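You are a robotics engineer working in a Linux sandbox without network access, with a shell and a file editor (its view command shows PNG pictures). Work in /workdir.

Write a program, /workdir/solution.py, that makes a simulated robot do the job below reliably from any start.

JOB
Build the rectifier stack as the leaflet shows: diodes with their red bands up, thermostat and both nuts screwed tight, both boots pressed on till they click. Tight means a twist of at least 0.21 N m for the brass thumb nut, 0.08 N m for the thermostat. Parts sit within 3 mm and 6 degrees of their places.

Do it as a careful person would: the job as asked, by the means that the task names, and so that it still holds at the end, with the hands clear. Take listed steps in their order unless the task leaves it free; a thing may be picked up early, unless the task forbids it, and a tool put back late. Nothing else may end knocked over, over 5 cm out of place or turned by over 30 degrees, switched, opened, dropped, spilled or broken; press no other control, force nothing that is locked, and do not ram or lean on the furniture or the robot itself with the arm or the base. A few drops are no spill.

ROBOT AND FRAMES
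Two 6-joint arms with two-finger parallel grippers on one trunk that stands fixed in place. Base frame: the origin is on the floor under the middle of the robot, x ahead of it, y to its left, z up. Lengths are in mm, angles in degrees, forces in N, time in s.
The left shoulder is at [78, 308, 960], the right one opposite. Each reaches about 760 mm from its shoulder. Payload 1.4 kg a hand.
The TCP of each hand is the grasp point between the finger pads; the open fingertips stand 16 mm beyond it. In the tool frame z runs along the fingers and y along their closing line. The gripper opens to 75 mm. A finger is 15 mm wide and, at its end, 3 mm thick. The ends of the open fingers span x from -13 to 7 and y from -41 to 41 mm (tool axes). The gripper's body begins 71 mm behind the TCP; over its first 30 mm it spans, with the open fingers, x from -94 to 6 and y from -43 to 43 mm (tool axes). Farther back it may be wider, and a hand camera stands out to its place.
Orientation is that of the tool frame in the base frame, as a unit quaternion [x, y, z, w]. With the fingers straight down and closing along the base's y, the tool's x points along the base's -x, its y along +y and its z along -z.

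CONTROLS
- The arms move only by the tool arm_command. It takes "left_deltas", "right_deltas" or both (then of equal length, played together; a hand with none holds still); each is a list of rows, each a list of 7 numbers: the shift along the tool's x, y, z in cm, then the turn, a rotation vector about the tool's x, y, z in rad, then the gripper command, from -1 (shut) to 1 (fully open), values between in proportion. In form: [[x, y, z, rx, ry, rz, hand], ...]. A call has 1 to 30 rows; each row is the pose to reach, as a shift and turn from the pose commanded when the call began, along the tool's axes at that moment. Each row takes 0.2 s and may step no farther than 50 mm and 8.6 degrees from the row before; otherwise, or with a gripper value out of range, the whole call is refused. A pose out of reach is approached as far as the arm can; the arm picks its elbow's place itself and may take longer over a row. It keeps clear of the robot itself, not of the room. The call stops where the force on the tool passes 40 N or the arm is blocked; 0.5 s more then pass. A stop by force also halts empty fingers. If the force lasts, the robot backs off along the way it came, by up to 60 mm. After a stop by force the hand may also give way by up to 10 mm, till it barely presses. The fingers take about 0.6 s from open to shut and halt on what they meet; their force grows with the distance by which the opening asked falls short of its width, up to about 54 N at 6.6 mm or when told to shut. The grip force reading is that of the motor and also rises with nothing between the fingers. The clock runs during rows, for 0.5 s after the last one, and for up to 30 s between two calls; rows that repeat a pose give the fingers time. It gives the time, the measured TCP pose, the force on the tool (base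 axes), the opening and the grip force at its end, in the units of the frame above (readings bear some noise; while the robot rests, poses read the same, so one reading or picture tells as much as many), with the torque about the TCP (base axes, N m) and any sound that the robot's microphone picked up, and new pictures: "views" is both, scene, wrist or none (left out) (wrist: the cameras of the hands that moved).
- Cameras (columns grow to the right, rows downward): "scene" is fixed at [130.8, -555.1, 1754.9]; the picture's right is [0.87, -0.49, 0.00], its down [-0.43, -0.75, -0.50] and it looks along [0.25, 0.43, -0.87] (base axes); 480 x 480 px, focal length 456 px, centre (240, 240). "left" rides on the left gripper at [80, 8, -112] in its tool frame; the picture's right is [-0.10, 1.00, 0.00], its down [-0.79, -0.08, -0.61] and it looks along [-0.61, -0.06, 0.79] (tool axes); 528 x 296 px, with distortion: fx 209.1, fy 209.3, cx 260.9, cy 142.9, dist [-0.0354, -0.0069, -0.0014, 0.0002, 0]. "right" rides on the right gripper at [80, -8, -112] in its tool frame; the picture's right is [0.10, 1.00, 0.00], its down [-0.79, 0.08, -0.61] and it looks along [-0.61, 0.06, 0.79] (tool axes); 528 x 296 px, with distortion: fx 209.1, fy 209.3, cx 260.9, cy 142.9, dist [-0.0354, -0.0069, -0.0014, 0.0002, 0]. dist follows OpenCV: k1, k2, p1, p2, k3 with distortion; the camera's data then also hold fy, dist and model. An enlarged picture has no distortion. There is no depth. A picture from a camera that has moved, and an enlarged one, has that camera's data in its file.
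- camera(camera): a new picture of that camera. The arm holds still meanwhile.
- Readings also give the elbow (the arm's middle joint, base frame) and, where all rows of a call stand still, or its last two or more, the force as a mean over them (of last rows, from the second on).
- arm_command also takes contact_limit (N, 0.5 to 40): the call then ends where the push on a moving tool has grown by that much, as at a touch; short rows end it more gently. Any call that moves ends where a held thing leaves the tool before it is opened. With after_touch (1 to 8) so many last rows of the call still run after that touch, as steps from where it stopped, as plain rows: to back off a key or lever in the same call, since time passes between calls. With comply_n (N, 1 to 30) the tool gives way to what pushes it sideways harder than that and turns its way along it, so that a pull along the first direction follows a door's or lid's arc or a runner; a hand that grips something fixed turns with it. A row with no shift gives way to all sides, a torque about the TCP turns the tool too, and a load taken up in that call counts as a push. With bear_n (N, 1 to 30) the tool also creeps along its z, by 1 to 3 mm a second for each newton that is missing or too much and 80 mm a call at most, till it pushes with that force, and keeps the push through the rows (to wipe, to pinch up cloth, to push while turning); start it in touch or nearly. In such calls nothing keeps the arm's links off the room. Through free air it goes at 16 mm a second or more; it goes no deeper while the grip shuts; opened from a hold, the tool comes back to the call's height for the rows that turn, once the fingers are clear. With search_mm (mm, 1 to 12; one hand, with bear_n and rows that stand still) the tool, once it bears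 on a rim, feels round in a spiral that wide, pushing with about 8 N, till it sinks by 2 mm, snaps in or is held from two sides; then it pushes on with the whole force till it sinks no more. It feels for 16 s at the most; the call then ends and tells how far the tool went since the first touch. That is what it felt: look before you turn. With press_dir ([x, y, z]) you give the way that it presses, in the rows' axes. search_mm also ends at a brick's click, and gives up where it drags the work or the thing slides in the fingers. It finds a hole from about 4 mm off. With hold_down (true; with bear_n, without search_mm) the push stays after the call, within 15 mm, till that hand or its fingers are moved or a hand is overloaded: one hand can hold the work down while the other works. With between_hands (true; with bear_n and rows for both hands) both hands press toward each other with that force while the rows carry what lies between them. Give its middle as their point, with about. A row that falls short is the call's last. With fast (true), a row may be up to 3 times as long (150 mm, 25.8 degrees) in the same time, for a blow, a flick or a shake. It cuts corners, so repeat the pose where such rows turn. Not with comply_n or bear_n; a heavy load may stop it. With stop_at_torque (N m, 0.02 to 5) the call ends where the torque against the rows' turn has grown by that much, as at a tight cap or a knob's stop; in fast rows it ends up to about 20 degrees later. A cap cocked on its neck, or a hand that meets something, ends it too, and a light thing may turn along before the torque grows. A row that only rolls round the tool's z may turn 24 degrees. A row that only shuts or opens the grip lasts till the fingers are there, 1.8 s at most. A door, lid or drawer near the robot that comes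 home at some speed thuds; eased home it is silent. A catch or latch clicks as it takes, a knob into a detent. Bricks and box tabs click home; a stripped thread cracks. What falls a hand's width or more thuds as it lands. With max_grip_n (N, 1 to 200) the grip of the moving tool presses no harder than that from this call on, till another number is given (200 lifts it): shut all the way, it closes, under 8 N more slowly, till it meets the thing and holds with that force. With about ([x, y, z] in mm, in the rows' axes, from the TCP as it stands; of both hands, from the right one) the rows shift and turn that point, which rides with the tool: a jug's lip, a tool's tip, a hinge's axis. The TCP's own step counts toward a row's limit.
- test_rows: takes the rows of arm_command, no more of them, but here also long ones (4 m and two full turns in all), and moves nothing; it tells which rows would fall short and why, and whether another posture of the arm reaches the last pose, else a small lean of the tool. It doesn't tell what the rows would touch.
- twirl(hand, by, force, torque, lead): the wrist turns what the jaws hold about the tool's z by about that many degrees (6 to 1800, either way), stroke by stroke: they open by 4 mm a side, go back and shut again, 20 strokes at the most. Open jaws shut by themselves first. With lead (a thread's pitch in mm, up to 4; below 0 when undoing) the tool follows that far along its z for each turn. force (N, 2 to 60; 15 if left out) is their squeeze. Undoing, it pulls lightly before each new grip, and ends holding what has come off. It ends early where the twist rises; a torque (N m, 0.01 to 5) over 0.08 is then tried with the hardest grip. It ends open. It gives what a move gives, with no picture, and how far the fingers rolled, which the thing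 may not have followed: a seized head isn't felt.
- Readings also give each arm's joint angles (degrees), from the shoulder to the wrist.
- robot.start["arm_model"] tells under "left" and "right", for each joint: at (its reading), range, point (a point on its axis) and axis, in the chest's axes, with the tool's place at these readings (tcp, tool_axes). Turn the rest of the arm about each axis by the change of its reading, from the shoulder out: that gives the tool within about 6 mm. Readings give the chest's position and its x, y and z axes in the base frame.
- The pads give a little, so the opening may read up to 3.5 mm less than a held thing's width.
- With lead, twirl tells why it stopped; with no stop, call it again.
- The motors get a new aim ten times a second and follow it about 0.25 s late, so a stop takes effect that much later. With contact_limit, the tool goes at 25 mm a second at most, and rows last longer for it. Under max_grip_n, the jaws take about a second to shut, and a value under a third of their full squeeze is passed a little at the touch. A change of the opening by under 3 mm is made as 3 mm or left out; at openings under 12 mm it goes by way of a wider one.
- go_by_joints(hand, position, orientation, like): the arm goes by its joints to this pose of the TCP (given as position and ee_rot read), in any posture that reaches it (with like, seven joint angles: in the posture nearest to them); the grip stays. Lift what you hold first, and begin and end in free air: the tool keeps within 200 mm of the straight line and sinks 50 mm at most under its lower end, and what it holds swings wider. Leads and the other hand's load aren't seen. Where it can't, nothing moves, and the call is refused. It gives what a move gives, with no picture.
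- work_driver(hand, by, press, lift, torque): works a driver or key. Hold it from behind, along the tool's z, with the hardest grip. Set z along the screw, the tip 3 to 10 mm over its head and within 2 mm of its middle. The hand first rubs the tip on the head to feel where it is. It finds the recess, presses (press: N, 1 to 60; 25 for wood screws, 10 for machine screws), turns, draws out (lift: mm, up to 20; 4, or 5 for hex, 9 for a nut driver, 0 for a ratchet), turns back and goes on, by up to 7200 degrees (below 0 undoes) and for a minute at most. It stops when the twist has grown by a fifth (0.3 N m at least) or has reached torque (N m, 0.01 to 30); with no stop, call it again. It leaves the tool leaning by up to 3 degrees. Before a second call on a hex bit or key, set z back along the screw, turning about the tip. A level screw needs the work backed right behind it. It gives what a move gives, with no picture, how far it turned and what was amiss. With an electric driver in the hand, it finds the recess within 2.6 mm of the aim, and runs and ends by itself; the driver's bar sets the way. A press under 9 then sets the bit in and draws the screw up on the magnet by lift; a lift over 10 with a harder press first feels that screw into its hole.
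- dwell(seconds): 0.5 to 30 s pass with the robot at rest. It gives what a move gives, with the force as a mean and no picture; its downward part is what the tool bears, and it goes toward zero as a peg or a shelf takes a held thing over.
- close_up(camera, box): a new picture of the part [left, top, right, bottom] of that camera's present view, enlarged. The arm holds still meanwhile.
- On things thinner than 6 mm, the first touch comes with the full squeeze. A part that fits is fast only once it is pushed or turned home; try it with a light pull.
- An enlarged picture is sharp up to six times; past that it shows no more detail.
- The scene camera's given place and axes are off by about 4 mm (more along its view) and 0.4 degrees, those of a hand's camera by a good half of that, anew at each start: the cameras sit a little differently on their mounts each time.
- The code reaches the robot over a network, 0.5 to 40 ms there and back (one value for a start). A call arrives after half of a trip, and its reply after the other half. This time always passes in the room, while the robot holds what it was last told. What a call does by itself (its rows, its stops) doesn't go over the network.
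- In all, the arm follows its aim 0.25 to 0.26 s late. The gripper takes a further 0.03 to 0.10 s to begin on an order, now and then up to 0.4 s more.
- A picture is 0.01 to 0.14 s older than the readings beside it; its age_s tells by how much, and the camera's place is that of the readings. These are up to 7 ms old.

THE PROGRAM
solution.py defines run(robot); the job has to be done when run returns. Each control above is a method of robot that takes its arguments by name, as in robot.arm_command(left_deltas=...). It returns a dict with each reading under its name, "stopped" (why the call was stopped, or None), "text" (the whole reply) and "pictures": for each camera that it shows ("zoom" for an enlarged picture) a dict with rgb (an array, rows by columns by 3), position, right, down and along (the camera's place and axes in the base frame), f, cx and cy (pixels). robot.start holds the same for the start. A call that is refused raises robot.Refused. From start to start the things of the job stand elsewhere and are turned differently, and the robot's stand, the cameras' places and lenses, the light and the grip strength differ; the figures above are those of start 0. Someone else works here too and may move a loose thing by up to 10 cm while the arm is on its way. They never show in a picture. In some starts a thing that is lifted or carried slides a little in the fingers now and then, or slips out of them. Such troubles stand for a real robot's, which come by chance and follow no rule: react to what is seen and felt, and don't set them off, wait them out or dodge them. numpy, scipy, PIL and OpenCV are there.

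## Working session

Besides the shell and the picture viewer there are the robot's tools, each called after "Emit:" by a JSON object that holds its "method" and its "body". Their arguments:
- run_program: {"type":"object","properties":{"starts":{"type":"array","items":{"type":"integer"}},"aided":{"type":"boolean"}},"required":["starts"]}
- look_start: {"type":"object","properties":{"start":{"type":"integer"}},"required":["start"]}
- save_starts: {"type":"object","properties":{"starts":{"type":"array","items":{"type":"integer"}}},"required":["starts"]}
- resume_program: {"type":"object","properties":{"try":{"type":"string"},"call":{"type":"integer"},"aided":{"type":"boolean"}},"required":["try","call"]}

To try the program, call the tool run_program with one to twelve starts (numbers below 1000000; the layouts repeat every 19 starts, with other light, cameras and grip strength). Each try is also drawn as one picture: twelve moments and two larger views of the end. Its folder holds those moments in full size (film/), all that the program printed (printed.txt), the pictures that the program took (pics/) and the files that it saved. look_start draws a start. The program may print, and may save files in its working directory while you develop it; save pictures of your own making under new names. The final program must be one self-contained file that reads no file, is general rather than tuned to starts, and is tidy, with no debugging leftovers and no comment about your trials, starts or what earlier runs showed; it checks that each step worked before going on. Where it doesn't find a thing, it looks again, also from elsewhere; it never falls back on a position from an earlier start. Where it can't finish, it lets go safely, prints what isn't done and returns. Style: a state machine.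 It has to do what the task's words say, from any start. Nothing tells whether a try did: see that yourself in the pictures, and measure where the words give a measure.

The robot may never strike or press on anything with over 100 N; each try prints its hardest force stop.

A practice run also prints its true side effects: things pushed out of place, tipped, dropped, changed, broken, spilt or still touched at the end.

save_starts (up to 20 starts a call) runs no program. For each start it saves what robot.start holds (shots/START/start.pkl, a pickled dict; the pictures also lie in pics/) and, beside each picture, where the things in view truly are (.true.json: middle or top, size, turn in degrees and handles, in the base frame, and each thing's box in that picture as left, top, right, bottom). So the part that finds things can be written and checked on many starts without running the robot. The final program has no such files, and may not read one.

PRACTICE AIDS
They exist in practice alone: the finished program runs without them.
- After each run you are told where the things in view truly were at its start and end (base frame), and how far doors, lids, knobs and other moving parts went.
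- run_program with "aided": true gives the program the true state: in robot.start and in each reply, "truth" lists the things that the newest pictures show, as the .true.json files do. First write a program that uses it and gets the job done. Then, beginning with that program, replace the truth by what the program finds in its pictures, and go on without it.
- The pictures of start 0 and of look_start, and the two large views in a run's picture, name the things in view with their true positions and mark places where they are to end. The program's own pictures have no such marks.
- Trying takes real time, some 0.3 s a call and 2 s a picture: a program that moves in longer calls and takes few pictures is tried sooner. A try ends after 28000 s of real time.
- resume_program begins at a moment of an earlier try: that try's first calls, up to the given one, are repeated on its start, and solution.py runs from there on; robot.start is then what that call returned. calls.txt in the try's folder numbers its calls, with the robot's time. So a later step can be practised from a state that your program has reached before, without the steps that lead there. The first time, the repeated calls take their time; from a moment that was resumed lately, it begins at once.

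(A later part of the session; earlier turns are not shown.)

```bash
cd /workdir/dev; cat find.py calviews.py e5.py xlib.py logp.py mk.sh
```

```text
# ------------------------------------------------------------ finding parts

MAP_LOW, MAP_HIGH, MAP_CELL = np.array([140.0, -860.0]), np.array([900.0, 860.0]), 4.0


def ramp(x, a, b):
    return np.clip((x - a) / (b - a), 0, 1)


def colour_map(view, colour):
    """How well each pixel has the named colour, from 0 to 1."""
    if colour not in view.colours:
        if 'hsv' not in view.colours:
            view.colours['hsv'] = cv2.split(cv2.cvtColor(view.smooth * view.arm.balance / 255, cv2.COLOR_RGB2HSV))
        h, s, v = view.colours['hsv']

        def hue(middle, half, fade=5):
            return ramp(np.abs((h - middle + 180) % 360 - 180), half + fade, half)

        def white():
            size = int(view.f / 12) | 1
            low = v * (1 - s)
            return ramp(s, 0.34, 0.22) * ramp(cv2.morphologyEx(low, cv2.MORPH_TOPHAT, np.ones((size, size))), 0.07, 0.25)

        view.colours[colour] = {
            'green': lambda: hue(140, 25, 20) * ramp(s, 0.1, 0.25),
            'red': lambda: hue(1, 11) * ramp(s, 0.2, 0.36),
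            'copper': lambda: np.maximum(hue(26, 9) * ramp(s, 0.4, 0.55), hue(42, 22) * ramp(v, 0.88, 0.96)),
            'orange': lambda: hue(25, 10) * ramp(s, 0.55, 0.68),
            'brass': lambda: hue(50, 13) * ramp(s + ramp(v, 0.85, 1) * 0.25, 0.25, 0.4),
            'blue': lambda: hue(222, 15, 10) * ramp(s, 0.35, 0.48),
            'purple': lambda: hue(273, 18, 10) * ramp(s, 0.18, 0.32),
            'slate': lambda: hue(228, 25, 25) * ramp(s, 0.04, 0.12) * ramp(s, 0.55, 0.42),
            'grey': lambda: ramp(s, 0.24, 0.14) * ramp(v, 0.25, 0.38),
            'pale': lambda: ramp(s, 0.36, 0.22) * ramp(v, 0.15, 0.28),
            'black': lambda: ramp(v, 0.42, 0.28) * ramp(v * s, 0.12, 0.07),
            'mat': lambda: np.maximum(colour_map(view, 'green'), ramp(v, 0.62, 0.72) * ramp(s, 0.3, 0.2)),
            'white': white,
        }[colour]().astype(np.float32)
    return view.colours[colour]


class Chart:
    """A map of the table from above, made of some views."""

    def __init__(self, views, low, high, cell, others=()):
        self.views, self.low, self.cell = views, np.asarray(low, float), cell
        self.size = tuple(int(n) for n in np.ceil((np.asarray(high) - self.low) / cell))
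        self.layers = {}
        coarse = (self.size[0] // 3 + 1, self.size[1] // 3 + 1)
        xs, ys = ((np.arange(n) + 0.5) * full / n * cell for n, full in zip(coarse, self.size))
        pts = np.stack([*np.meshgrid(xs + low[0], ys + low[1]), np.full(coarse[::-1], TABLE_Z + 12)], -1).reshape(-1, 3)
        self.weights = []
        for view in views:
            ray = pts - view.eye
            distance = np.linalg.norm(ray, axis=1)
            weight = (-ray[:, 2] / distance) ** 3 * (min(view.f, 400) / distance) ** 2
            for shape, T in others:
                weight[shape.hides(apply(inv(T), view.eye), apply(inv(T), pts), 3.0)] = 0
            self.weights.append(cv2.resize(weight.reshape(coarse[::-1]).astype(np.float32), self.size))

    def warp(self, view, image, z):
        K = np.array([[view.f, 0, view.centre[0]], [0, view.f, view.centre[1]], [0, 0, 1]])
        H = K @ view.T[:3, :3].T @ np.c_[(self.cell, 0, 0), (0, self.cell, 0), np.r_[self.low, TABLE_Z + z] - view.eye]
        front = H[2, 0] * np.arange(self.size[0]) + H[2, 1] * np.arange(self.size[1])[:, None] + H[2, 2] > 30
        return cv2.warpPerspective(image, H, self.size, flags=cv2.INTER_LINEAR | cv2.WARP_INVERSE_MAP) * front

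    def layer(self, colour, z):
        """The share of the views that show the colour at that height; None gives their total weight."""
        key = (colour, 4 * round(z / 4))
        if key not in self.layers:
            total = np.zeros(self.size[::-1], np.float32)
            for view, weight in zip(self.views, self.weights):
                clear = (~view.blocked).astype(np.float32)
                total += weight * self.warp(view, clear * colour_map(view, colour) if colour else clear, key[1])
            self.layers[key] = total if colour is None else total / (self.layer(None, z) + 1e-3)
        return self.layers[key]

    def share(self, colour, marks):
        """For each cell, the mean of the colour over the marks laid out from that cell."""
        pad = int(np.abs(marks[:, :2]).max() / self.cell) + 2
        total, padded = 0, {}
        for x, y, z in marks:
            if z not in padded:
                padded[z] = np.pad(self.layer(colour, z), pad)
            i, j = pad + round(y / self.cell), pad + round(x / self.cell)
            total = total + padded[z][i:i + self.size[1], j:j + self.size[0]]
        return total / len(marks)

    def candidates(self, look, count):
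        """Where on the table the look matches best: (score, pose of the look's frame)."""
        best, best_turn = np.zeros(self.size[::-1], np.float32), np.zeros(self.size[::-1])
        for turn in np.arange(look.turns) * 2 * np.pi / look.turns:
            R = rot_z(turn).T
            score = look_score(look, lambda colour, marks: self.share(colour, marks @ R))
            best_turn[score > best] = turn
            best = np.maximum(best, score)
        best = cv2.GaussianBlur(best, (0, 0), 0.8)
        span = int(0.8 * np.linalg.norm(look.halo[:, :2], axis=1).min() / self.cell)
        tops = np.argwhere((best >= cv2.dilate(best, np.ones((2 * span + 1,) * 2))) & (best > 0.1))
        tops = tops[np.argsort(-best[tops[:, 0], tops[:, 1]])[:count]]
        return [(best[i, j], pose(rot_z(best_turn[i, j]), np.r_[self.low + self.cell * np.array([j, i]), TABLE_Z]))
                for i, j in tops]


def look_score(look, share):
    """A look's match from 0 to 1, given a measure of each colour over marks."""
    core = sum(np.sqrt(share(colour, marks) + 1e-4) for colour, marks in look.marks) / len(look.marks)
    return core ** 2 * (1 - share(look.marks[0][0], look.halo)) * (0.5 + 0.5 * share('green', look.halo))


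class Thing:
    """One part and where it is taken to be."""

    def __init__(self, kind, T, quality=0.0):
        self.kind, self.T, self.quality = kind, T, quality
        self.built = False

    @property
    def lying(self):
        return self.T[2, 2] < 0.7

    @property
    def middle(self):
        return apply(self.T, [0, 0, self.kind.height / 2])

    @property
    def look(self):
        return min(self.kind.looks, key=lambda look: abs(look.rest[2, 2] - self.T[2, 2]))

    @property
    def corners(self):
        return apply(self.T, np.vstack(self.kind.shape.hulls()))

    def beside(self, pts):
        """How far points are from the part as seen from above."""
        if self.kind.radius:
            size = np.hypot(self.kind.radius, self.kind.height / 2) if self.lying else self.kind.radius
            return np.linalg.norm(pts[..., :2] - self.middle[:2], axis=-1) - size
        local = apply(inv(self.T), pts * (1, 1, 0) + self.T[2, 3] * UP)
        return self.kind.shape.distance(local * (1, 1, 0) + 2 * UP)

    def clearance(self, pts):
        return self.kind.shape.distance(apply(inv(self.T), pts))


def settled(kind, T):
    """The same pose with a round part's spin taken out."""
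    if kind.radius is None:
        return T
    axis = T[:3, 2]
    x = np.array([1.0, 0, 0]) if abs(axis[2]) > 0.7 else -UP
    x = unit(x - axis * (x @ axis))
    return pose(np.c_[x, np.cross(axis, x), axis], T[:3, 3])


def colour_score(views, look, T, others=()):
    """How well the views show the look's colours on a part at pose T."""
    frame = T @ inv(look.rest)

    def share(colour, marks):
        pts, values = apply(frame, marks), [0.4]
        for view in views:
            ok = view.shows(pts) & ~hidden(view, pts, others)
            values += list(view.sample(view.project(pts)[0], colour_map(view, colour))[ok])
        return np.average(values, weights=[0.5] + [1] * (len(values) - 1))

    return look_score(look, share)


def best_views(views, pts, others, count):
    """The views that show the points largest and from above."""
    def worth(view):
        ray = pts.mean(0) - view.eye
        seen = (view.shows(pts) & ~hidden(view, pts, others)).mean()
        return seen ** 2 * view.f / np.linalg.norm(ray) * np.sqrt(max(-unit(ray)[2], 0))

    ranked = sorted(((worth(view), k) for k, view in enumerate(views)), reverse=True)
    return [views[k] for w, k in ranked[:count] if w > 0.3 * ranked[0][0]]


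def fit_thing(views, kind, look, frame, others, shift=5.0, turns=(0,)):
    """Fit a part that rests near `frame` in the look's way, from each of the turns about the vertical."""
    pts = apply(frame, np.vstack([look.halo * (0.7, 0.7, 1)] + [marks for _, marks in look.marks]))
    views = best_views(views, pts, others, 4)
    if not views:
        return None
    pivot = apply(frame @ look.rest, [0, 0, kind.height / 2])
    spin = 15 if look.rest[2, 2] < 0.5 else 4
    sigma = [shift, shift, look.lift + 1, look.tilt, look.tilt, spin]
    reach = int(np.clip(1.6 * shift * views[0].f / np.linalg.norm(pivot - views[0].eye), 4, 60))
    fits = [locate(views, kind.shape, frame @ pose(rot_z(np.radians(turn))) @ look.rest, sigma, pivot, others, reach, tries=2)
            for turn in turns]
    fit = max(fits, key=lambda f: f.merit)
    T = settled(kind, fit.T)
    return Thing(kind, T, np.sqrt(max(fit.merit, 0) * colour_score(views, look, T, others)))


def overlaps(thing, others):
    inner = thing.middle + np.r_[circle(0.5 * (thing.kind.radius or 20), 0, 4), [[0, 0, 0]]]
    for other in others:
        pts = np.c_[inner[:, :2], np.full(len(inner), other.middle[2])]
        reach = 2 if thing.kind.radius and other.kind.radius else 0.6 * max(other.kind.height, 12)
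        if (other.clearance(pts) < reach).mean() > 0.5:
            return True
    return False


def find_things(views, wanted, known, low, high):
    """Find the wanted parts ({kind: how many}) between two corners of the table, beside the known ones."""
    found, charts = [], {}
    tall = [(thing.kind.shape, thing.T) for thing in known if thing.kind is BASE]
    for long_parts in (True, False):
        options = []
        for kind, count in wanted.items():
            if count == 0 or (kind.radius is None) != long_parts:
                continue
            if long_parts not in charts:
                charts[long_parts] = Chart(views, low, high, 4 if long_parts else 2.5, tall)
            for look in kind.looks:
                tried = 0
                for score, frame in charts[long_parts].candidates(look, 12):
                    if score < 0.2 or tried > count + 1 or overlaps(Thing(kind, frame @ look.rest), known + found):
                        continue
                    tried += 1
                    turns = (0, 60, 120, 180, 240, 300) if look.rest[2, 2] < 0.5 else (0,)
                    options.append(fit_thing(views, kind, look, frame, tall, turns=turns))
        for thing in sorted(filter(None, options), key=lambda thing: -thing.quality):
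            have = sum(other.kind is thing.kind for other in found)
            if thing.quality > 0.42 and have < wanted[thing.kind] and not overlaps(thing, known + found):
                found.append(thing)
    return found


def levelled(T, point=(0, 0, PLATE_Z)):
    """The base's pose stood flat on the table, with one of its points kept in place as seen from above."""
    R = rot_z(np.arctan2(T[1, 0], T[0, 0]))
    return pose(R, np.r_[(apply(T, point) - R @ point)[:2], TABLE_Z])


def find_base(views, others=()):
    """The base's pose from views of the table, which may be some centimetres off; None if it doesn't show."""
    chart, best = Chart(views, MAP_LOW, MAP_HIGH, 6), (0.42, None)
    labels = (('blue', circle(8, PLATE_Z, 8, -88.3, -53.3)), ('red', circle(8, PLATE_Z, 8, 88.3, -53.3)))
    for _, frame in chart.candidates(BASE.looks[0], 3):
        for view in best_views(views, apply(frame, BASE.looks[0].halo), (), 3):
            for T in (frame, frame @ pose(rot_z(np.pi))):
                top = apply(T, [0, 0, PLATE_Z])
                reach = 40 * view.f / np.linalg.norm(top - view.eye)
                fit = locate([view], BASE.shape, T, (25, 25, 15, 4, 4, 6), top, others, reach, (-12, -6, 0, 6, 12))
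                seen = np.mean([view.sample(view.project(apply(fit.T, pts))[0], colour_map(view, colour)).mean()
                                for colour, pts in labels])
                best = max(best, (fit.merit * (0.6 + 0.4 * seen), fit.T), key=lambda entry: entry[0])
        if best[0] > 0.55:
            break
    return None if best[1] is None else levelled(best[1])


def white_balance(views, base):
    """The gains that make the base's bare top grey."""
    pts = apply(base, grid((-60, -20, 20, 60), (-25, 15, 55), PLATE_Z))
    colours = np.vstack([view.sample(view.project(pts)[0])[view.shows(pts)] for view in views])
    colours = colours[colours.max(1) < 240] + 1
    if len(colours) < 5:
        return np.ones(3, np.float32)
    return (1 / np.median(colours / colours.mean(1, keepdims=True), 0)).astype(np.float32)


def base_view_poses(arm, base, rng):
    """Tool poses, well above everything, from which the camera sees most of the base's top."""
    top = apply(base, [0, 0, PLATE_Z])
    marks = apply(base, [(x, y, PLATE_Z) for x in np.linspace(-120, 120, 7) for y in (-70, -25, 25, 70)])
    bearing = np.arctan2(*(top - arm_base(arm.hand))[1::-1])
    found = []
    for _ in range(2500):
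        R = tool_rot(bearing + rng.uniform(-1.9, 1.9), rng.uniform(-0.45, 0.9), rng.uniform(-0.5, 0.5))
        ray = R @ arm.model.mount[:3, :3] @ unit([rng.uniform(-0.45, 0.45), rng.uniform(-0.42, -0.2), 1])
        distance = rng.uniform(230, 480)
        T = pose(R, top - distance * ray - R @ arm.model.mount[:3, 3])
        x, y, z = T[:3, 3]
        if z < 895 or ray[2] > -0.5 or not 230 < x < 600 or y * arm.side < -160 or arm.model.slack(T) < 8:
            continue
        if apply(T, arm.model.mount[:3, 3])[2] < 950:
            continue
        c = apply(inv(T @ arm.model.mount), marks)
        u, v = c[:, 0] / c[:, 2], c[:, 1] / c[:, 2]
        seen = (np.abs(u) < 1.0) & (v > -0.6) & (v < 0.25) & (np.abs(u) > 0.6 * (v + 0.2))
        if seen.mean() > 0.85:
            blur = distance / 300 / -ray[2]
            found.append((T, np.diag((blur * np.r_[[0.4] * 3, np.radians([0.15] * 3)]) ** 2)))
        if len(found) == 90:
            break
    return found

def run(robot):
    robot=Logged(robot)
    try:
        arms={h:Arm(robot,h) for h in SIDE}
        t0=time.process_time()
        for a in arms.values():
            a.opening=0; a.swing(polar_pose(a.hand,72,260,1000))
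        sink=[t for t in robot.start['truth'] if t['name']=='lower heat sink'][0]
        cal=Calibration({h:a.model for h,a in arms.items()},pose(rot_z(np.radians(sink['yaw'])),(*sink['centre'][:2],730)))
        shape=base_shape(); rng=np.random.default_rng(1)
        for h,a in arms.items():
            robot.tag='near'
            for az in (50,20,-10,-40):
                a.swing(polar_pose(h,az,250,1000)); a.picture(grow=4)
            robot.tag='cal'; out=[]
            C=base_view_poses(a,cal.base,rng)
            for k in range(9):
                if not C: break
                i=int(np.argmax([cal.gain(h,T,n) for T,n in C])); T,_=C.pop(i)
                st=a.swing(T)
                if st: print(st)
                sg=cal.doubt(h,a.read())
                pts=apply(cal.base,[(x,y,z) for x in (-120,120) for y in (-70,70) for z in (0,45)]+[(-97,0,110),(97,0,110)])
                v=a.picture(pts,margin=10+2*sg[:3].max(),grow=4)
                reach=int(np.clip(2.5*min(sg[:3].max(),25)*v.f/np.linalg.norm(v.eye-cal.top()),6,80))
                f=locate([v],shape,cal.base,np.minimum(2*sg,[40]*3+[8]*3),cal.top(),reach=reach,turns=(0,) if sg[5]<1 else (-6,-3,0,3,6))
                e=np.linalg.norm(apply(f.T,[0,0,45])-cal.top())
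                out.append('%.2f/%.1f'%(f.share,e))
                if f.share>.6: cal.add(h,v,f)
            print(h,len(C),*out)
            robot.tag='far'
            for az in (-44,-22,0,22,44):
                a.swing(polar_pose(h,az,425,960,7)); a.picture(grow=4)
            robot.tag='finger'
            a.swing(polar_pose(h,0,300,940,-10))
            for g in (20,70):
                a.grip(g); a.picture(apply(a.tool,[(6,-45,16),(6,45,16),(6,0,-15)]))
            a.opening=0; a.swing(polar_pose(h,72,260,1000))
        robot.note('cal',({h:a.model.x for h,a in arms.items()},cal.base,cal.sightings))
        print('cpu',round(time.process_time()-t0))
    finally: robot.save()

import pickle, time
KINDS={k.name:k for k in LOOSE_KINDS+(BASE,)}
def setup(robot,s):
    st=pickle.load(open('/workdir/dev/states.pkl','rb'))[s]
    robot.start=dict(robot.start); robot.start['pictures']=st['lens']
    arms={h:Arm(robot,h) for h in SIDE}
    for h,a in arms.items():
        a.model.x=st['x'][h]; a.model.fingers=st['fingers'][h]@pose(None,(-.9,0,2.3)); a.balance=st['balance'][h]
    things=[Thing(KINDS[n],T) for n,T in st['things']]
    sc=Scene(); sc.things=things; sc.open_mat=st['mat']
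    return arms,sc

def pick_of(sc,kind,near=None):
    c=[t for t in sc.of(kind) if not t.built]
    return c[0] if near is None else min(c,key=lambda t:np.linalg.norm(t.T[:2,3]-near))
def P(*x):
    print(*[np.round(v,1).tolist() if isinstance(v,(np.ndarray,list,float,np.floating)) else v for v in x])
def extra(a):
    t=a.reply['text']; t=t[t.index('chest axes'):]; return t[t.index(']]')+2:].replace('\n','|')[:170]
def say(a,tag):
    r=a.reply; P(tag,'tip',apply(a.tool,[0,0,16]),'F',a.force,'gap',a.gap,extra(a)[:90])
DBG=[]
def dbg(v,items):
    k=2; im=cv2.resize(v.rgb,None,fx=k,fy=k,interpolation=cv2.INTER_CUBIC)
    b=cv2.resize(v.blocked.astype('u1'),None,fx=k,fy=k,interpolation=cv2.INTER_NEAREST)
    cv2.drawContours(im,cv2.findContours(b,cv2.RETR_LIST,cv2.CHAIN_APPROX_NONE)[0],-1,(90,90,255),1)
    for i,(sh,T,oth) in enumerate(items):
        for u,w in (visible_edges(v,sh,T,oth)[1]+.5)*k-.5: cv2.circle(im,(int(u*16),int(w*16)),14,[(255,255,0),(0,255,255),(255,0,255)][i%3],-1,cv2.LINE_AA,4)
    DBG.append(1); cv2.imwrite('dbg%02d.png'%len(DBG),im[...,::-1])
def relook(a,t,sc,sig=(3,3,1.5,1,1,3)):
    v=a.picture(t.corners,margin=14); oth=sc.others(t)
    f=locate([v],t.kind.shape,t.T,sig,t.middle,oth,reach=20)
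    P('look',t.kind.name,round(f.share,2),apply(f.T,[0,0,t.kind.height/2])-t.middle); t.T=settled(t.kind,f.T); dbg(v,[(t.kind.shape,t.T,oth)]); return f
def go(a,sc,T,load=None):
    st=a.run(sc.route(a,T,load)); a.resync()
    if st: print('ROUTE',st[:80])
def grab(sc,m,t,force=30):
    a=m.arm; a.opening=m.grip.opening; old=t.T.copy()
    go(a,sc,shifted(m.tool,UP*HOVER)); relook(a,t,sc,(3,3,1.5,1,1,3) if t.kind.radius else (3,3,2,2,2,2))
    T=shifted(m.tool,t.middle-apply(old,[0,0,t.kind.height/2])) if t.kind.radius and not t.lying else t.T@inv(old)@m.tool
    a.line(shifted(T,UP*4),step=10); a.nudge(shifted(T,UP*4),.7,1); a.line(shifted(a.aim,-UP*4),step=4); P('err',a.tool[:3,3]-T[:3,3],'F',a.force)
    a.grip(0,max_grip_n=force); a.hold=inv(a.tool)@t.T; g=a.gap
    a.line(shifted(a.aim,UP*30),step=8); P('gap',g,a.gap,'F',a.force,extra(a)); t.T=a.tool@a.hold
def inhand(a,t,views):
    tool=views[0].T@a.model.fingers; t.T=tool@a.hold
    f=locate(views,t.kind.shape,t.T,(1.5,1.5,1.5,2,2,2),tool[:3,3],(),reach=12)
    H=inv(tool)@f.T; P('inhand',round(f.share,2),H[:3,3]-a.hold[:3,3],'turn',np.degrees(rotvec(H[:3,:3]@a.hold[:3,:3].T))); a.hold=H; t.T=f.T
def aim_at(a,t,sc,focus):
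    base=sc.base
    vw=a.picture(); vz=a.picture(np.r_[Thing(t.kind,a.tool@a.hold).corners,apply(base.T,focus)],margin=6)
    inhand(a,t,[vz]); oth=sc.others(base)
    f=locate([vw,vz],BASE.shape,base.T,(2,2,2,.4,.4,.6),apply(base.T,focus[0]),oth,reach=8)
    P('base',round(f.share,2),apply(f.T,focus[0])-apply(base.T,focus[0]))
    dbg(vw,[(BASE.shape,f.T,oth)]); dbg(vz,[(BASE.shape,f.T,oth),(t.kind.shape,t.T,())])
    return f.T
def best_spin(a,sc,t,goal,opening,rise):
    C=goal@spins(t.kind); c=sc.hand_cost(a,C@inv(a.hold),opening,[t],rise); return spins(t.kind)[c.argmin()],c.min()
def park(a,sc): a.opening=0; go(a,sc,polar_pose(a.hand,72,260,1000))
def fetch(sc,arms,t,place,force=30,only=None):
    """bring t over its place, 3 mm above the entry; gives arm, final tool pose, grip"""
    rise=entry_rise(t.kind,place); last=None
    while True:
        m=plan_move(sc,[arms[only]] if only else list(arms.values()),t,sc.base.T@place,rise+14); a=m.arm
        P('==',t.kind.name,m.purpose,a.hand,'lean',np.degrees(np.arccos(-m.tool[2,2])),'w',m.grip.width,'cost',m.cost)
        for b in arms.values():
            if b is not a and b.tool[2,3]<990: park(b,sc)
        grab(sc,m,t,force)
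        S,c=best_spin(a,sc,t,m.target,m.grip.opening,rise+14 if m.purpose=='build' else HOVER)
        if m.purpose=='build': break
        T=m.target@S@inv(a.hold); go(a,sc,shifted(T,UP*25),t)
        v=a.picture(Thing(t.kind,a.tool@a.hold).corners,margin=6); inhand(a,t,[v]); dbg(v,[(t.kind.shape,t.T,())])
        T=m.target@S@inv(a.hold); T=shifted(T,UP*m.grip.sink); a.line(shifted(T,UP*5),step=10); a.line(shifted(T,-UP*1),step=2,contact_limit=5); P('put',a.tool[:3,3]-T[:3,3],a.force)
        t.T=settled(t.kind,m.target); a.grip(m.grip.opening); a.line(shifted(a.aim,UP*HOVER),step=10); relook(a,t,sc)
    go(a,sc,shifted(m.target@S@inv(a.hold),UP*(rise+12)),t)
    top=place[:3,3]+UP*rise; B=aim_at(a,t,sc,np.array([top,top-UP*min(rise,25)]))
    T=B@place@S@inv(a.hold); a.line(shifted(T,UP*(rise+3)),step=5); a.nudge(shifted(T,UP*(rise+3))); P('err',a.tool[:3,3]-T[:3,3]-UP*(rise+3))
    return a,T,m.grip,rise
def lower(a,T,d,lim=5,step=4):
    a.line(shifted(a.aim,-UP*(a.tool[2,3]-T[2,3]-d)),step=step,contact_limit=lim); P('down',a.tool[:3,3]-T[:3,3],'F',a.force,extra(a)[:24])
def leave(a,t,sc,place,grip,rise):
    a.grip(grip.width+8); t.T=sc.base.T@place; t.built=True
    a.line(shifted(a.aim,UP*max(rise,25)),step=10); a.resync(); relook(a,t,sc,(1.5,1.5,3,1,1,1))
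def checkpoint(robot,sc,arms,name):
    pickle.dump(dict(things=[(t.kind.name,t.T,t.built) for t in sc.things],arms={h:(a.commanded,a.opening,getattr(a,'hold',None)) for h,a in arms.items()}),open('/workdir/dev/ck_%s.pkl'%name,'wb'))
    print('checkpoint',name,len([e for e in robot.log[1:] if e[0]!='note']))
def restore(sc,arms,name):
    d=pickle.load(open('/workdir/dev/ck_%s.pkl'%name,'rb')); sc.things=[]
    for n,T,b in d['things']: sc.things.append(Thing(KINDS[n],T)); sc.things[-1].built=b
    for h,a in arms.items(): a.commanded,a.opening,a.hold=d['arms'][h]
def down_dir(a): return [float(v) for v in -a.commanded[2,:3]]
def bear(a,n,rows=2,**k):
    st=a.play([a.commanded]*rows if isinstance(rows,int) else rows,bear_n=n,press_dir=down_dir(a),**k); a.commanded=a.read(); return st
def about(T,centre,deg): return twist(T,np.r_[0,0,0,0,0,np.radians(deg)],centre)
def stroke_range(a,sc,t,T,centre,opening,most=150):
    A=np.arange(-240,241,5); ok=np.isfinite(sc.hand_cost(a,np.array([about(T,centre,d) for d in A]),opening,[t],0))&(a.model.slack(np.array([about(T,centre,d) for d in A]))>8)
    lo=hi=len(A)//2
    while lo>0 and ok[lo-1]: lo-=1
    while hi<len(A)-1 and ok[hi+1]: hi+=1
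    cut=max(A[hi]-A[lo]-most,0)/2
    return A[hi]-cut,A[lo]+cut
def stroke(a,T,centre,now,first,last,width,force,pitch,rate=15):
    cmd=lambda d,dz=0: a.model.command(shifted(about(T,centre,d),UP*dz)); C=[];O=[]
    if now!=first:
        C+=[a.commanded]; O+=[width+9]
        for d in np.linspace(now,first,int(abs(first-now)/22)+2)[1:]: C.append(cmd(d)); O.append(width+9)
        C+=[C[-1]]*2; O+=[width+9]*2
        C+=[C[-1]]*2; O+=[0]*2
    for d in np.linspace(first,last,int(abs(first-last)/rate)+2)[1:]: C.append(cmd(d,pitch*(d-first)/360)); O.append(0)
    C+=[C[-1]]*2; O+=[0]*2
    st=a.play(C,O,fast=True,max_grip_n=force)
    lag=np.degrees(rotvec(a.read()[:3,:3]@a.commanded[:3,:3].T))
    P('F%d'%force,(a.tool[:3,3]-about(T,centre,last)[:3,3]),'tq%.2f'%a.reply[a.hand+'_wrist_torque'][2],'lag',lag[2],'Fz',a.force[2],'gap',a.gap,extra(a)[:60])

import pickle, time
class Logged:
    def __init__(s,r): s._r=r; s.start=r.start; s.Refused=r.Refused; s.log=[('start',{},r.start,'')]; s.tag=''
    def __getattr__(s,n):
        f=getattr(s._r,n)
        def g(**k):
            r=f(**k); s.log.append((n,k,r,s.tag)); return r
        return g
    def note(s,what,x): s.log.append(('note',what,x,s.tag))
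    def save(s): pickle.dump(s.log,open('log.pkl','wb'))
#!/bin/bash
cd /workdir/dev; cat "$@" > /workdir/solution.py
```

```bash
cd /workdir/dev; cat plan.py
```

```text
# ------------------------------------------------------------------ grasps

HOVER = 38.0
STIFF = unit([-44, 0, -250])
PAD_END = np.array([[6.5, 0, 16], [-5.5, 0, 16]])


class Grip:
    """A family of grasps of one width: tool poses in the part's frame, and their costs."""

    def __init__(self, width, room, poses, costs=0.0, carries=True, sink=0.0, builds=True):
        self.width, self.opening, self.carries = width, min(width + 2 * room, FULL_GAP), carries
        self.poses = np.array(poses)
        self.costs = np.broadcast_to(costs, len(self.poses))
        self.sink, self.builds = sink, builds and carries


def round_grip(radius, z, depth):
    """Across a round part at height z, from all round in a plane through its axis."""
    turns = [tool_rot(0, a) for a in np.radians(np.arange(-180, 180, 5))]
    return Grip(2 * radius, 7, [pose(R, (0, 0, z) - R @ (0.5, 0, depth)) for R in turns])


def pinch(x, y, floor, heading, lean):
    """The pose with the lowest corner of the fingertips over a point and at the height `floor`."""
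    R = tool_rot(np.radians(heading), np.radians(lean))
    contact = R @ (0.5 + 4.5 * np.clip(lean / 25, -1, 1), 0, 16)
    return pose(R, (x - contact[0], y - contact[1], floor - (PAD_END @ R.T)[:, 2].min()))


def flat_grip(radius, floor):
    return spread_grip(2 * radius, 6, [(0, 0, 0, 0)], floor, range(-20, 60, 5), 0.5 * (floor > 0))


def spread_grip(width, room, places, floor, leans, cost, carries=True):
    """Pinches at (x, y, heading, cost) with each of the leans."""
    poses = [pinch(x, y, floor, heading, lean) for x, y, heading, _ in places for lean in leans]
    return Grip(width, room, poses, np.repeat([cost + place[3] for place in places], len(leans)), carries, max(-floor, 0))


def strip_grips(width, middle, free, headings, floors):
    """Across a long part: near its middle to carry it, farther out only to drag it."""
    near = [(middle + dx, 0, h, (1.5 * dx / free) ** 2) for dx in np.linspace(-free, free, 5) for h in headings]
    far = [(x, 0, h, 0) for x in (-104, -85, -55, -30, 30, 55, 85, 104) for h in headings]
    return [spread_grip(width, 7, near, floor, range(-20, 55, 5), cost) for floor, cost in floors] + [
        spread_grip(width, 7, far, floors[0][0], range(0, 55, 5), 1, False)]


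def tilted_grip(width, top):
    """Across a tall block with one finger low on its side and the other just below its top edge."""
    poses, costs = [], []
    for roll in np.radians((-22, -17, -11, 11, 17, 22)):
        for lean in np.radians(range(0, 50, 5)):
            R = rot_x(roll) @ tool_rot(0, lean)
            low = PAD_END[(PAD_END @ R.T)[:, 2].argmin()]
            for x in (-12, 0, 12):
                poses.append(pose(R, np.array([x, 0, top / 2]) - R @ low))
                costs.append(1 + (roll / 0.25) ** 2 + (x / 14) ** 2)
    return Grip(width + 3, 7, poses, costs, builds=False)


def endwise_grip(length, radius):
    """From end to end of a round part that lies on its side."""
    turns = [rot_x(np.pi / 2) @ rot_x(roll) @ rot_z(yaw) @ tool_rot(0, np.radians(1))
             for roll in np.radians((-15, 0, 15)) for yaw in (0, np.pi)]
    return Grip(length, 9, [pose(R, (0, 0, length / 2) - R @ (0.5, 0, 19 - 0.75 * radius)) for R in turns], 3, builds=False)


def bar_grips(x):
    tab = [(x, y, h, -y / 20) for y in (-38, -55) for h in (90, -90)]
    return strip_grips(50, 0.15 * x, 14, (0, 180), ((0.2, 3), (-3, 1), (-6, 0))) + [
        spread_grip(30, 6, tab, floor, range(0, 55, 5), cost, False) for floor, cost in ((0.2, 3), (-4, 2))]


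GRIPS = {
    LOWER_BAR: bar_grips(-TAB_X),
    UPPER_BAR: bar_grips(TAB_X),
    LOCATOR: strip_grips(54, 0, 40, (0,), ((0.6, 1), (-4, 0))) + [
        spread_grip(11, 9, [(s * DIODE_PITCH / 2, 0, 90, 0) for s in (-1, 1)], floor, range(20, 65, 5), cost)
        for floor, cost in ((0.6, 5), (-4, 4))],
    COOLER: strip_grips(54, 0, 16, (0,), ((2, 0),)) + [
        tilted_grip(54, 34),
        spread_grip(8.2, 5, [(s * 108.3, 0, 90, 0) for s in (-1, 1)], 4.8, range(10, 56, 3), 1, False)],
    DIODE: [round_grip(21, 14.5, 12)],
    SLEEVE: [round_grip(7, 27, 13)],
    COLLAR: [flat_grip(14, 1.5)],
    WASHER: [flat_grip(12, 0.2), flat_grip(12, -3)],
    NUT: [round_grip(14.4, 9.5, 12)],
    THERMOSTAT: [round_grip(11, 14.6, 12), endwise_grip(21, 11)],
    BLUE_BOOT: [round_grip(9.5, 12, 11), endwise_grip(23, 9.5)],
    RED_BOOT: [round_grip(9.5, 12, 11), endwise_grip(23, 9.5)],
}


def spins(kind):
    """The turns about a part's own axis that leave it the same."""
    count = 24 if kind.radius else 2 if kind in (LOCATOR, COOLER) else 1
    return np.array([pose(rot_z(2 * np.pi * k / count)) for k in range(count)])


# ---------------------------------------------------------------- the table

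ON_RESTS = (LOWER_BAR, UPPER_BAR, LOCATOR, WASHER)
PLATFORM = Shape().block(-400, 140, -457, 457, 0, 888)


class Scene:
    """The known parts, and a map of how far each place is from anything else on the mat."""

    def __init__(self):
        self.things, self.open_mat = [], None

    def of(self, kind):
        return [thing for thing in self.things if thing.kind is kind]

    @property
    def base(self):
        return self.of(BASE)[0]

    def others(self, *skip):
        return [(thing.kind.shape, thing.T) for thing in self.things if thing not in skip]

    def map_mat(self, views):
        masks = [view.blocked for view in views]
        for view in views:
            cover = view.blocked.astype(np.uint8)
            for thing in self.things:
                for hull in thing.kind.shape.hulls():
                    px, depth = view.project(apply(thing.T, hull))
                    if depth.min() > 30:
                        outline = cv2.convexHull(np.clip(px, -4000, 4000).round().astype(np.int32))
                        cv2.fillConvexPoly(cover, outline, 1)
                        cv2.polylines(cover, [outline], True, 1, int(10 * view.f / depth.mean()) + 1)
            view.blocked = cover > 0
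        chart = Chart(views, MAP_LOW, MAP_HIGH, MAP_CELL)
        seen = chart.layer(None, 8) > 0.004
        taken = seen & (chart.layer('mat', 8) < 0.3)
        for view, mask in zip(views, masks):
            view.blocked = mask
        cells = np.stack(np.meshgrid(*(MAP_LOW[k] + MAP_CELL * np.arange(chart.size[k]) for k in (0, 1)), 0), -1)[:, :, 0]
        for thing in self.things:
            if thing.kind in ON_RESTS and not thing.built:
                taken |= ~seen & (thing.beside(cells) < 8)
        taken[[0, -1]], taken[:, [0, -1]] = True, True
        self.open_mat = MAP_CELL * cv2.distanceTransform((~taken).astype(np.uint8), cv2.DIST_L2, 5)

    def mat_room(self, pts):
        j, i = np.moveaxis(np.round((pts[..., :2] - MAP_LOW) / MAP_CELL).astype(int), -1, 0)
        return self.open_mat[np.clip(i, 0, len(self.open_mat) - 1), np.clip(j, 0, self.open_mat.shape[1] - 1)]

    def clearance(self, pts, radii, skip, far=12.0):
        """How far balls are from the table, the robot's platform and the parts, up to `far`."""
        radii = np.broadcast_to(radii, pts.shape[:-1])
        room = np.minimum(pts[..., 2] - radii - TABLE_Z, far)
        near = pts[..., 0] - radii < 140 + far
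        room[near] = np.minimum(room[near], PLATFORM.distance(pts[near]) - radii[near])
        for things, top in (([self.base], STUD_TOP), ([t for t in self.things if t.kind is not BASE], None)):
            things = [thing for thing in things if thing not in skip]
            top = TABLE_Z + top if top else max([thing.corners[:, 2].max() for thing in things], default=0)
            low = pts[..., 2] - radii < top + far
            p, r, least = pts[low], radii[low], room[low]
            for thing in things:
                corners = thing.corners
                a, b = corners.min(0) - far, corners.max(0) + far
                near = np.flatnonzero((p[:, 0] + r > a[0]) & (p[:, 0] - r < b[0]) & (p[:, 1] + r > a[1]) & (p[:, 1] - r < b[1]))
                least[near] = np.minimum(least[near], thing.clearance(p[near]) - r[near])
            room[low] = least
        return room

    def floor_room(self, pts, skip):
        """How far places on the table are from the parts and from anything else."""
        room = self.mat_room(pts)
        for thing in self.things:
            if thing not in skip and not thing.built:
                room = np.minimum(room, thing.beside(pts))
        return room

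    def hand_cost(self, arm, tools, opening, skip, lift=HOVER, easy_lean=28):
        """What speaks against the hand being at each of the tool poses; infinite where it can't be."""
        cost = np.full(tools.shape[:-2], np.inf)
        ok = (tools[..., 2, 2] < -0.35) & (np.abs(tools[..., 2, 1]) < 0.4)
        spare = np.minimum(arm.model.slack(tools[ok]), arm.model.slack(shifted(tools[ok], lift * UP)))
        ok[ok] = spare > 1
        T, spare = tools[ok], spare[spare > 1]
        balls = hand_balls(arm.hand, opening)
        tips = balls[:, 2] > 0
        rooms = np.zeros((len(T), 3))
        for k in range(0, len(T), 3000):
            pts = apply_all(T[k:k + 3000], balls[:, :3])
            room = self.clearance(pts, balls[:, 3], skip)
            low = np.where(pts[:, tips, 2] < TABLE_Z + 14, self.mat_room(pts[:, tips]), 12)
            rooms[k:k + 3000] = np.c_[room[:, tips].min(1), room[:, ~tips].min(1), low.min(1)]
            rooms[k:k + 3000, 2] = np.minimum(rooms[k:k + 3000, 2] + 2, self.clearance(pts[:, tips] + 5 * UP, balls[tips, 3], skip).min(1))
        lean = np.degrees(np.arccos(np.clip(T[:, 2, :3] @ STIFF, -1, 1)))
        cost[ok] = np.where((rooms[:, 0] > -0.6) & (rooms[:, 1] > 2.5), 0, np.inf) + (lean / easy_lean) ** 2 + 10 * T[:, 2, 1] ** 2 \
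            + 3 * ramp(spare, 16, 0) ** 2 + 0.3 * ramp(spare, 50, 0) + 3 * ramp(rooms[:, 1], 10, 2) ** 2 + 4 * ramp(rooms[:, 2], 5, 0)
        return cost

    def route(self, arm, tool, load=None):
        """Commands that go up, across and down to a pose, clear of everything."""
        balls = hand_balls(arm.hand, max(arm.gap, arm.opening))
        if load:
            outline = np.r_[footprint(load.kind), np.vstack(load.kind.shape.hulls())]
            balls = np.r_[balls, np.c_[apply(arm.hold, outline), np.zeros(len(outline))]]
        way = arm.arc(tool, int(np.clip(max(np.divide(apart(arm.aim, tool), (15, 6))), 4, 40)))
        rises = np.arange(0, 200, 10.0)
        pts = apply_all(way, balls[:, :3])[:, None] + rises[:, None, None] * UP
        room = self.clearance(pts, balls[:, 3], [load], 20.0).min(2)
        if room[:, 0].min() > min(room[0, 0], room[-1, 0], 18) - 1 > 5 and apart(way[0], tool)[0] < 120:
            return arm.rows(way, 20)
        blocked = (room < 18) | ((pts[..., 2] - balls[:, 3]).min(2) < TABLE_Z + 45)
        rise = np.where(blocked, rises + 10, 0).max(1)
        rise = np.max([rise[np.clip(np.arange(len(way)) + k, 0, len(way) - 1)] - 4 * abs(k) for k in range(-8, 9)], 0)

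        def lifted(T, height):
            T = shifted(T, height * UP)
            inward = unit((arm_base(arm.hand) - T[:3, 3]) * (1, 1, 0))
            options = np.array([shifted(T, d * inward) for d in range(0, 150, 5)])
            return options[np.argmax(arm.model.slack(options) > 0.5)]

        up, down = ([lifted(way[k], h) for h in np.linspace(0, rise[k], 6)] for k in (0, -1))
        across = [lifted(T, h) for T, h in zip(way, rise)]
        return arm.rows(up, 18) + arm.rows(across, 25 if load else 38) + arm.rows([across[-1]] + down[:0:-1] + [tool], 16)


# -------------------------------------------------------------- planning


class Move:
    """One grasp and carry: with which arm and grip, from which tool pose, and where the part goes."""

    def __init__(self, arm, grip, tool, target, purpose, cost):
        self.arm, self.grip, self.tool, self.target, self.purpose, self.cost = arm, grip, tool, target, purpose, cost


def footprint(kind):
    """Points that cover a part as seen from above."""
    if kind.radius:
        return np.vstack(kind.shape.hulls())
    return np.vstack([grid(np.arange(b[0], b[3] + 1, (b[3] - b[0]) / np.ceil((b[3] - b[0]) / 12)),
                           np.linspace(b[1], b[4], int((b[4] - b[1]) / 12) + 2), 0) for b in kind.shape.boxes])


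def postures(kind):
    """The ways in which a part is put down on the table, about the origin."""
    if kind.radius is None:
        return [pose(rot_z(a)) for a in np.arange(24 // len(spins(kind))) * np.pi / 12]
    lying = [look.rest for look in kind.looks if look.rest[2, 2] < 0.5]
    return [np.eye(4)] + [pose(rot_z(a)) @ rest for rest in lying for a in np.arange(8) * np.pi / 4]


def relay_poses(scene, thing, keep_clear=()):
    """Free places, well spread, where the part can be put down for a new grasp, and their costs."""
    kind = thing.kind
    step = 20 if kind.radius else 25
    spots = grid(np.arange(230, 640, step), np.arange(-560, 561, step), TABLE_Z)
    room = scene.floor_room(spots, [thing])
    for other in keep_clear:
        room = np.minimum(room, other.beside(spots))
    poses, costs = [], []
    if kind.radius:
        chosen = []
        for k in np.argsort(-np.minimum(room, 70), kind='stable'):
            if room[k] > kind.radius + 22 and all(np.linalg.norm(spots[k] - spots[j]) > 75 for j in chosen):
                chosen.append(k)
        for k in chosen:
            poses += [shifted(T, spots[k]) for T in postures(kind)]
            costs += [ramp(room[k] - kind.radius, 50, 20)] * len(postures(kind))
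        return poses, costs
    spots = spots[room > 36]
    for T in postures(kind):
        fit = scene.floor_room(apply(T, footprint(kind)) + spots[:, None], [thing]).min(1)
        chosen = []
        for k in np.argsort(-fit):
            if fit[k] > 10 and all(np.linalg.norm(spots[k] - spots[j]) > 70 for j in chosen):
                chosen.append(k)
        poses += [shifted(T, spots[k]) for k in chosen]
        costs += [1.5 * ramp(fit[k], 30, 10) for k in chosen]
    return poses, costs


def drag_poses(scene, thing):
    """Where a long part gets to when it is slid straight over free table."""
    pts = apply(thing.T, footprint(thing.kind))
    poses = []
    for a in np.radians(np.arange(90, 271, 15)):
        for distance in range(10, 130, 10):
            shift = distance * np.array([np.cos(a), np.sin(a), 0])
            fresh = thing.beside(pts + shift) > 14
            if (scene.floor_room(pts + shift, [thing])[fresh] < 4).any():
                break
            if distance % 20 == 0:
                poses.append(shifted(thing.T, shift))
    return poses


def fits_part(arm, kind, grip):
    """Which of the grasps keep the hand, but for its fingers' ends, off the part itself."""
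    balls = hand_balls(arm.hand, grip.opening)
    if grip.width != 54 and kind in (LOCATOR, COOLER):
        balls = balls[balls[:, 2] < -30]
    return (kind.shape.distance(apply_all(grip.poses, balls[:, :3])) - balls[:, 3]).min(1) > 1.5


def plan_move(scene, arms, thing, goal, lift=HOVER, keep_clear=(), banned=()):
    """The first move of the cheapest way to bring a part to the goal pose, or with no goal out of the way."""
    kind = thing.kind
    options = [(arm, grip) for arm in arms for grip in GRIPS[kind]]
    owner = [(arm, grip, G) for arm, grip in options for G in grip.poses]
    extra = np.concatenate([np.where(fits_part(arm, kind, grip), grip.costs, np.inf) for arm, grip in options])
    aslant = np.array([not grip.builds or kind.radius is None and grip.width < 50 for _, grip, _ in owner])
    carries = np.array([grip.carries for _, grip, _ in owner])

    def costs(poses, rise=HOVER, putting=True, easy_lean=28):
        """Cost by pose, grasp and spin. Fingers that stand beyond the part's underside let go that much higher."""
        frames = (np.array(poses)[:, None] @ spins(kind))[:, None]
        return np.concatenate([scene.hand_cost(arm, shifted(frames @ grip.poses[:, None], putting * grip.sink * UP),
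                                               grip.opening, [thing], rise, easy_lean) for arm, grip in options], 1)

    picks = costs([thing.T], putting=False)[0] + extra[:, None]
    for g, s in np.argwhere(np.isfinite(picks)):
        tool = thing.T @ spins(kind)[s] @ owner[g][2]
        picks[g, s] += 4 * sum(d < 12 and a < 14 for d, a in (apart(tool, T) for T in banned))
    pick = picks.min(1)

    def move(g, target, purpose, cost):
        arm, grip, G = owner[g]
        return Move(arm, grip, thing.T @ spins(kind)[picks[g].argmin()] @ G, target, purpose, cost)

    best = None
    if not np.isfinite(pick).any():
        return best
    if goal is not None:
        finish = np.where(carries, costs([goal], lift, True, 6 if kind in (NUT, THERMOSTAT) else 28)[0].min(1) + np.where(aslant, 20, 0), np.inf)
        g = (pick + finish).argmin()
        if np.isfinite(pick[g] + finish[g]):
            best = move(g, goal, 'build', pick[g] + finish[g])
            if best.cost < 8:
                return best
    poses, prices = relay_poses(scene, thing, keep_clear)
    relays = len(poses)
    if kind.radius is None:
        poses += drag_poses(scene, thing)
    if not poses:
        return best
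    table = costs(poses).min(2)
    regrasp = np.where([grip.sink > 0 for _, grip, _ in owner], np.inf, extra)
    prices = np.r_[prices, np.ones(len(poses) - relays)] + 4
    onward = np.zeros(len(poses))
    if goal is not None:
        rest = finish
        for _ in range(3):
            onward = (table + regrasp + rest).min(1)
            rest = np.minimum(finish, np.where(carries, (table + (prices + onward)[:, None])[:relays].min(0, initial=np.inf), np.inf))
    reach = np.min([np.linalg.norm(np.array(poses)[:, :2, 3] - arm_base(arm.hand)[:2], axis=1) for arm in arms], 0)
    onward[relays:] = np.minimum(onward, reach / 5)[relays:]
    total = pick + table + (prices + onward)[:, None]
    total[:relays, ~carries] = np.inf
    p, g = np.unravel_index(total.argmin(), total.shape)
    if np.isfinite(total[p, g]) and (best is None or total[p, g] < best.cost):
        best = move(g, poses[p], 'relay' if p < relays else 'drag', total[p, g])
    return best


# ------------------------------------------------------------------ the job


def seat(x=0.0, y=0.0, z=0.0):
    return pose(None, (x, y, PLATE_Z + z))


def on_studs(kind, z):
    return [(kind, seat(side * STUD_X, 0, z)) for side in (-1, 1)]


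STEPS = ([(THERMOSTAT, seat(0, PIN_Y))] + on_studs(SLEEVE, 0) + [(LOWER_BAR, seat()), (LOCATOR, seat(z=4))]
         + [(DIODE, seat(k * DIODE_PITCH, 0, 4)) for k in (0, -1, 1)] + [(UPPER_BAR, seat(z=24)), (COOLER, seat(z=28))]
         + on_studs(COLLAR, 38) + on_studs(WASHER, 46) + on_studs(NUT, 49)
         + [(BLUE_BOOT, seat(-TAB_X, POST_Y, 4)), (RED_BOOT, seat(TAB_X, POST_Y, 28))])


def entry_rise(kind, place):
    """How far above its place a part first meets what it goes over or into."""
    if kind is THERMOSTAT:
        return 8.0
    if kind is DIODE:
        return 6.0
    if kind in (BLUE_BOOT, RED_BOOT):
        return POST_TOP - 4
    return STUD_TOP - place[2, 3]


# ---------------------------------------------------------- towing the base

TRAIL = 260.0
BASE_RIM = np.r_[grid(np.linspace(-120, 120, 17), (-70, 70), 0), grid((-120, 120), np.linspace(-55, 55, 8), 0)]


def towed(T, side, shift):
    """The poses of the base while one stud is pulled along a line and the rest trails after it."""
    stud, tail = apply(T, [(side * STUD_X, 0, 0), (side * (STUD_X - TRAIL), 0, 0)])
    count = int(np.linalg.norm(shift) / 15) + 1
    poses = []
    for _ in range(count):
        stud = stud + shift / count
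        along = unit(stud - tail)
        tail = stud - TRAIL * along
        poses.append(pose(rot_z(np.arctan2(side * along[1], side * along[0])), stud - STUD_X * along))
    return poses


def far_approaches(scene, arms):
    """For each part that only a leaning hand gets at: the low balls of the hand in some grasps, and their costs."""
    found = []
    for thing in scene.things:
        if thing.kind is BASE or thing.built or min(reaches(thing.middle)) < 480:
            continue
        balls, costs = [], []
        for arm in arms:
            for grip in GRIPS[thing.kind]:
                tools = (thing.T @ spins(thing.kind))[:, None] @ grip.poses[fits_part(arm, thing.kind, grip)]
                tools = tools.reshape(-1, 4, 4)
                cost = scene.hand_cost(arm, tools, grip.opening, scene.things) + (0 if grip.carries else 6)
                hand = hand_balls(arm.hand, grip.opening)
                hand = hand[(hand[:, 2] < -30) | (hand[:, 2] > 14)]
                for k in np.flatnonzero(cost < min(cost.min(initial=np.inf) + 5, 20))[::2]:
                    balls.append(np.c_[apply(tools[k], hand[:, :3]), hand[:, 3]])
                    costs.append(cost[k])
        if costs:
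            keep = np.linspace(0, len(costs) - 1, min(len(costs), 40)).astype(int)
            found.append((np.array(balls)[keep], np.array(costs)[keep] - min(costs)))
    return found


def reaches(point):
    """How far a point is from each arm's axis."""
    return [np.linalg.norm((point - arm_base(hand))[:2]) for hand in SIDE]


def site_cost(T, approaches):
    """What speaks against building with the base at pose T."""
    cost = 0.0
    for x, y, weight in ((-STUD_X, 0, 1), (STUD_X, 0, 1), (0, PIN_Y, 0.5), (-TAB_X, POST_Y, 0.3), (TAB_X, POST_Y, 0.3)):
        point = apply(T, [x, y, 0])
        near, far = sorted(reaches(point))
        cost += weight * ((max(near - 455, 0) / 20) ** 2 + (max(far - 500, 0) / 60) ** 2 + (max(250 - point[0], 0) / 15) ** 2)
    for balls, costs in approaches:
        room = (BASE.shape.distance(apply(inv(T), balls[..., :3])) - balls[..., 3]).min(1)
        cost += min((costs + 3 * ramp(room, 25, 10) + 30 * ramp(room, 10, -5)).min(), 30)
    return cost


def plan_tow(scene, arms):
    """The first pull (stud, shift) toward a better site, the poses on the whole way there, and the parts in that way."""
    base = scene.base
    approaches = far_approaches(scene, arms)
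    loose = [thing for thing in scene.things if thing is not base and not thing.built]
    small = [thing for thing in loose if thing.kind.radius and thing.kind not in ON_RESTS]
    middles = np.array([thing.middle * (1, 1, 0) + (TABLE_Z + 20) * UP for thing in small]).reshape(-1, 3)
    sizes = np.array([np.hypot(thing.kind.radius, thing.lying * thing.kind.height / 2) for thing in small])
    gaps = BASE.shape.distance(apply(inv(base.T), middles)) - sizes
    best = (site_cost(base.T, approaches), None, [], [])
    for shift in grid(np.arange(-200, 1, 20), np.arange(-125, 126, 25), 0):
        for sides in ((1,), (-1,), (1, -1), (-1, 1)):
            if np.linalg.norm(shift) < 30:
                continue
            way = [base.T]
            for side in sides:
                way += towed(way[-1], side, shift + apply(base.T, [side * STUD_X, 0, 0]) - apply(way[-1], [side * STUD_X, 0, 0]))
            rim = apply_all(np.array(way), BASE_RIM).reshape(-1, 3)
            moved = base.beside(rim)
            room = scene.floor_room(rim[moved > 6], small + [base])
            if (room < np.minimum(0.25 * moved[moved > 6], 14)).any():
                continue
            left = BASE.shape.distance(apply_all(np.array([inv(T) for T in way]), middles)) - sizes
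            crowded = (left.min(0) < np.minimum(gaps - 4, 16)) | (left[-1] < np.minimum(gaps - 4, 28))
            cost = 1.5 * len(sides) + 2.0 * crowded.sum() + np.linalg.norm(shift) / 200
            if cost < best[0]:
                cost += site_cost(way[-1], approaches)
            if cost < best[0]:
                best = (cost, (sides[0], shift), way, [thing for thing, yes in zip(small, crowded) if yes])
    return best[1:]
```

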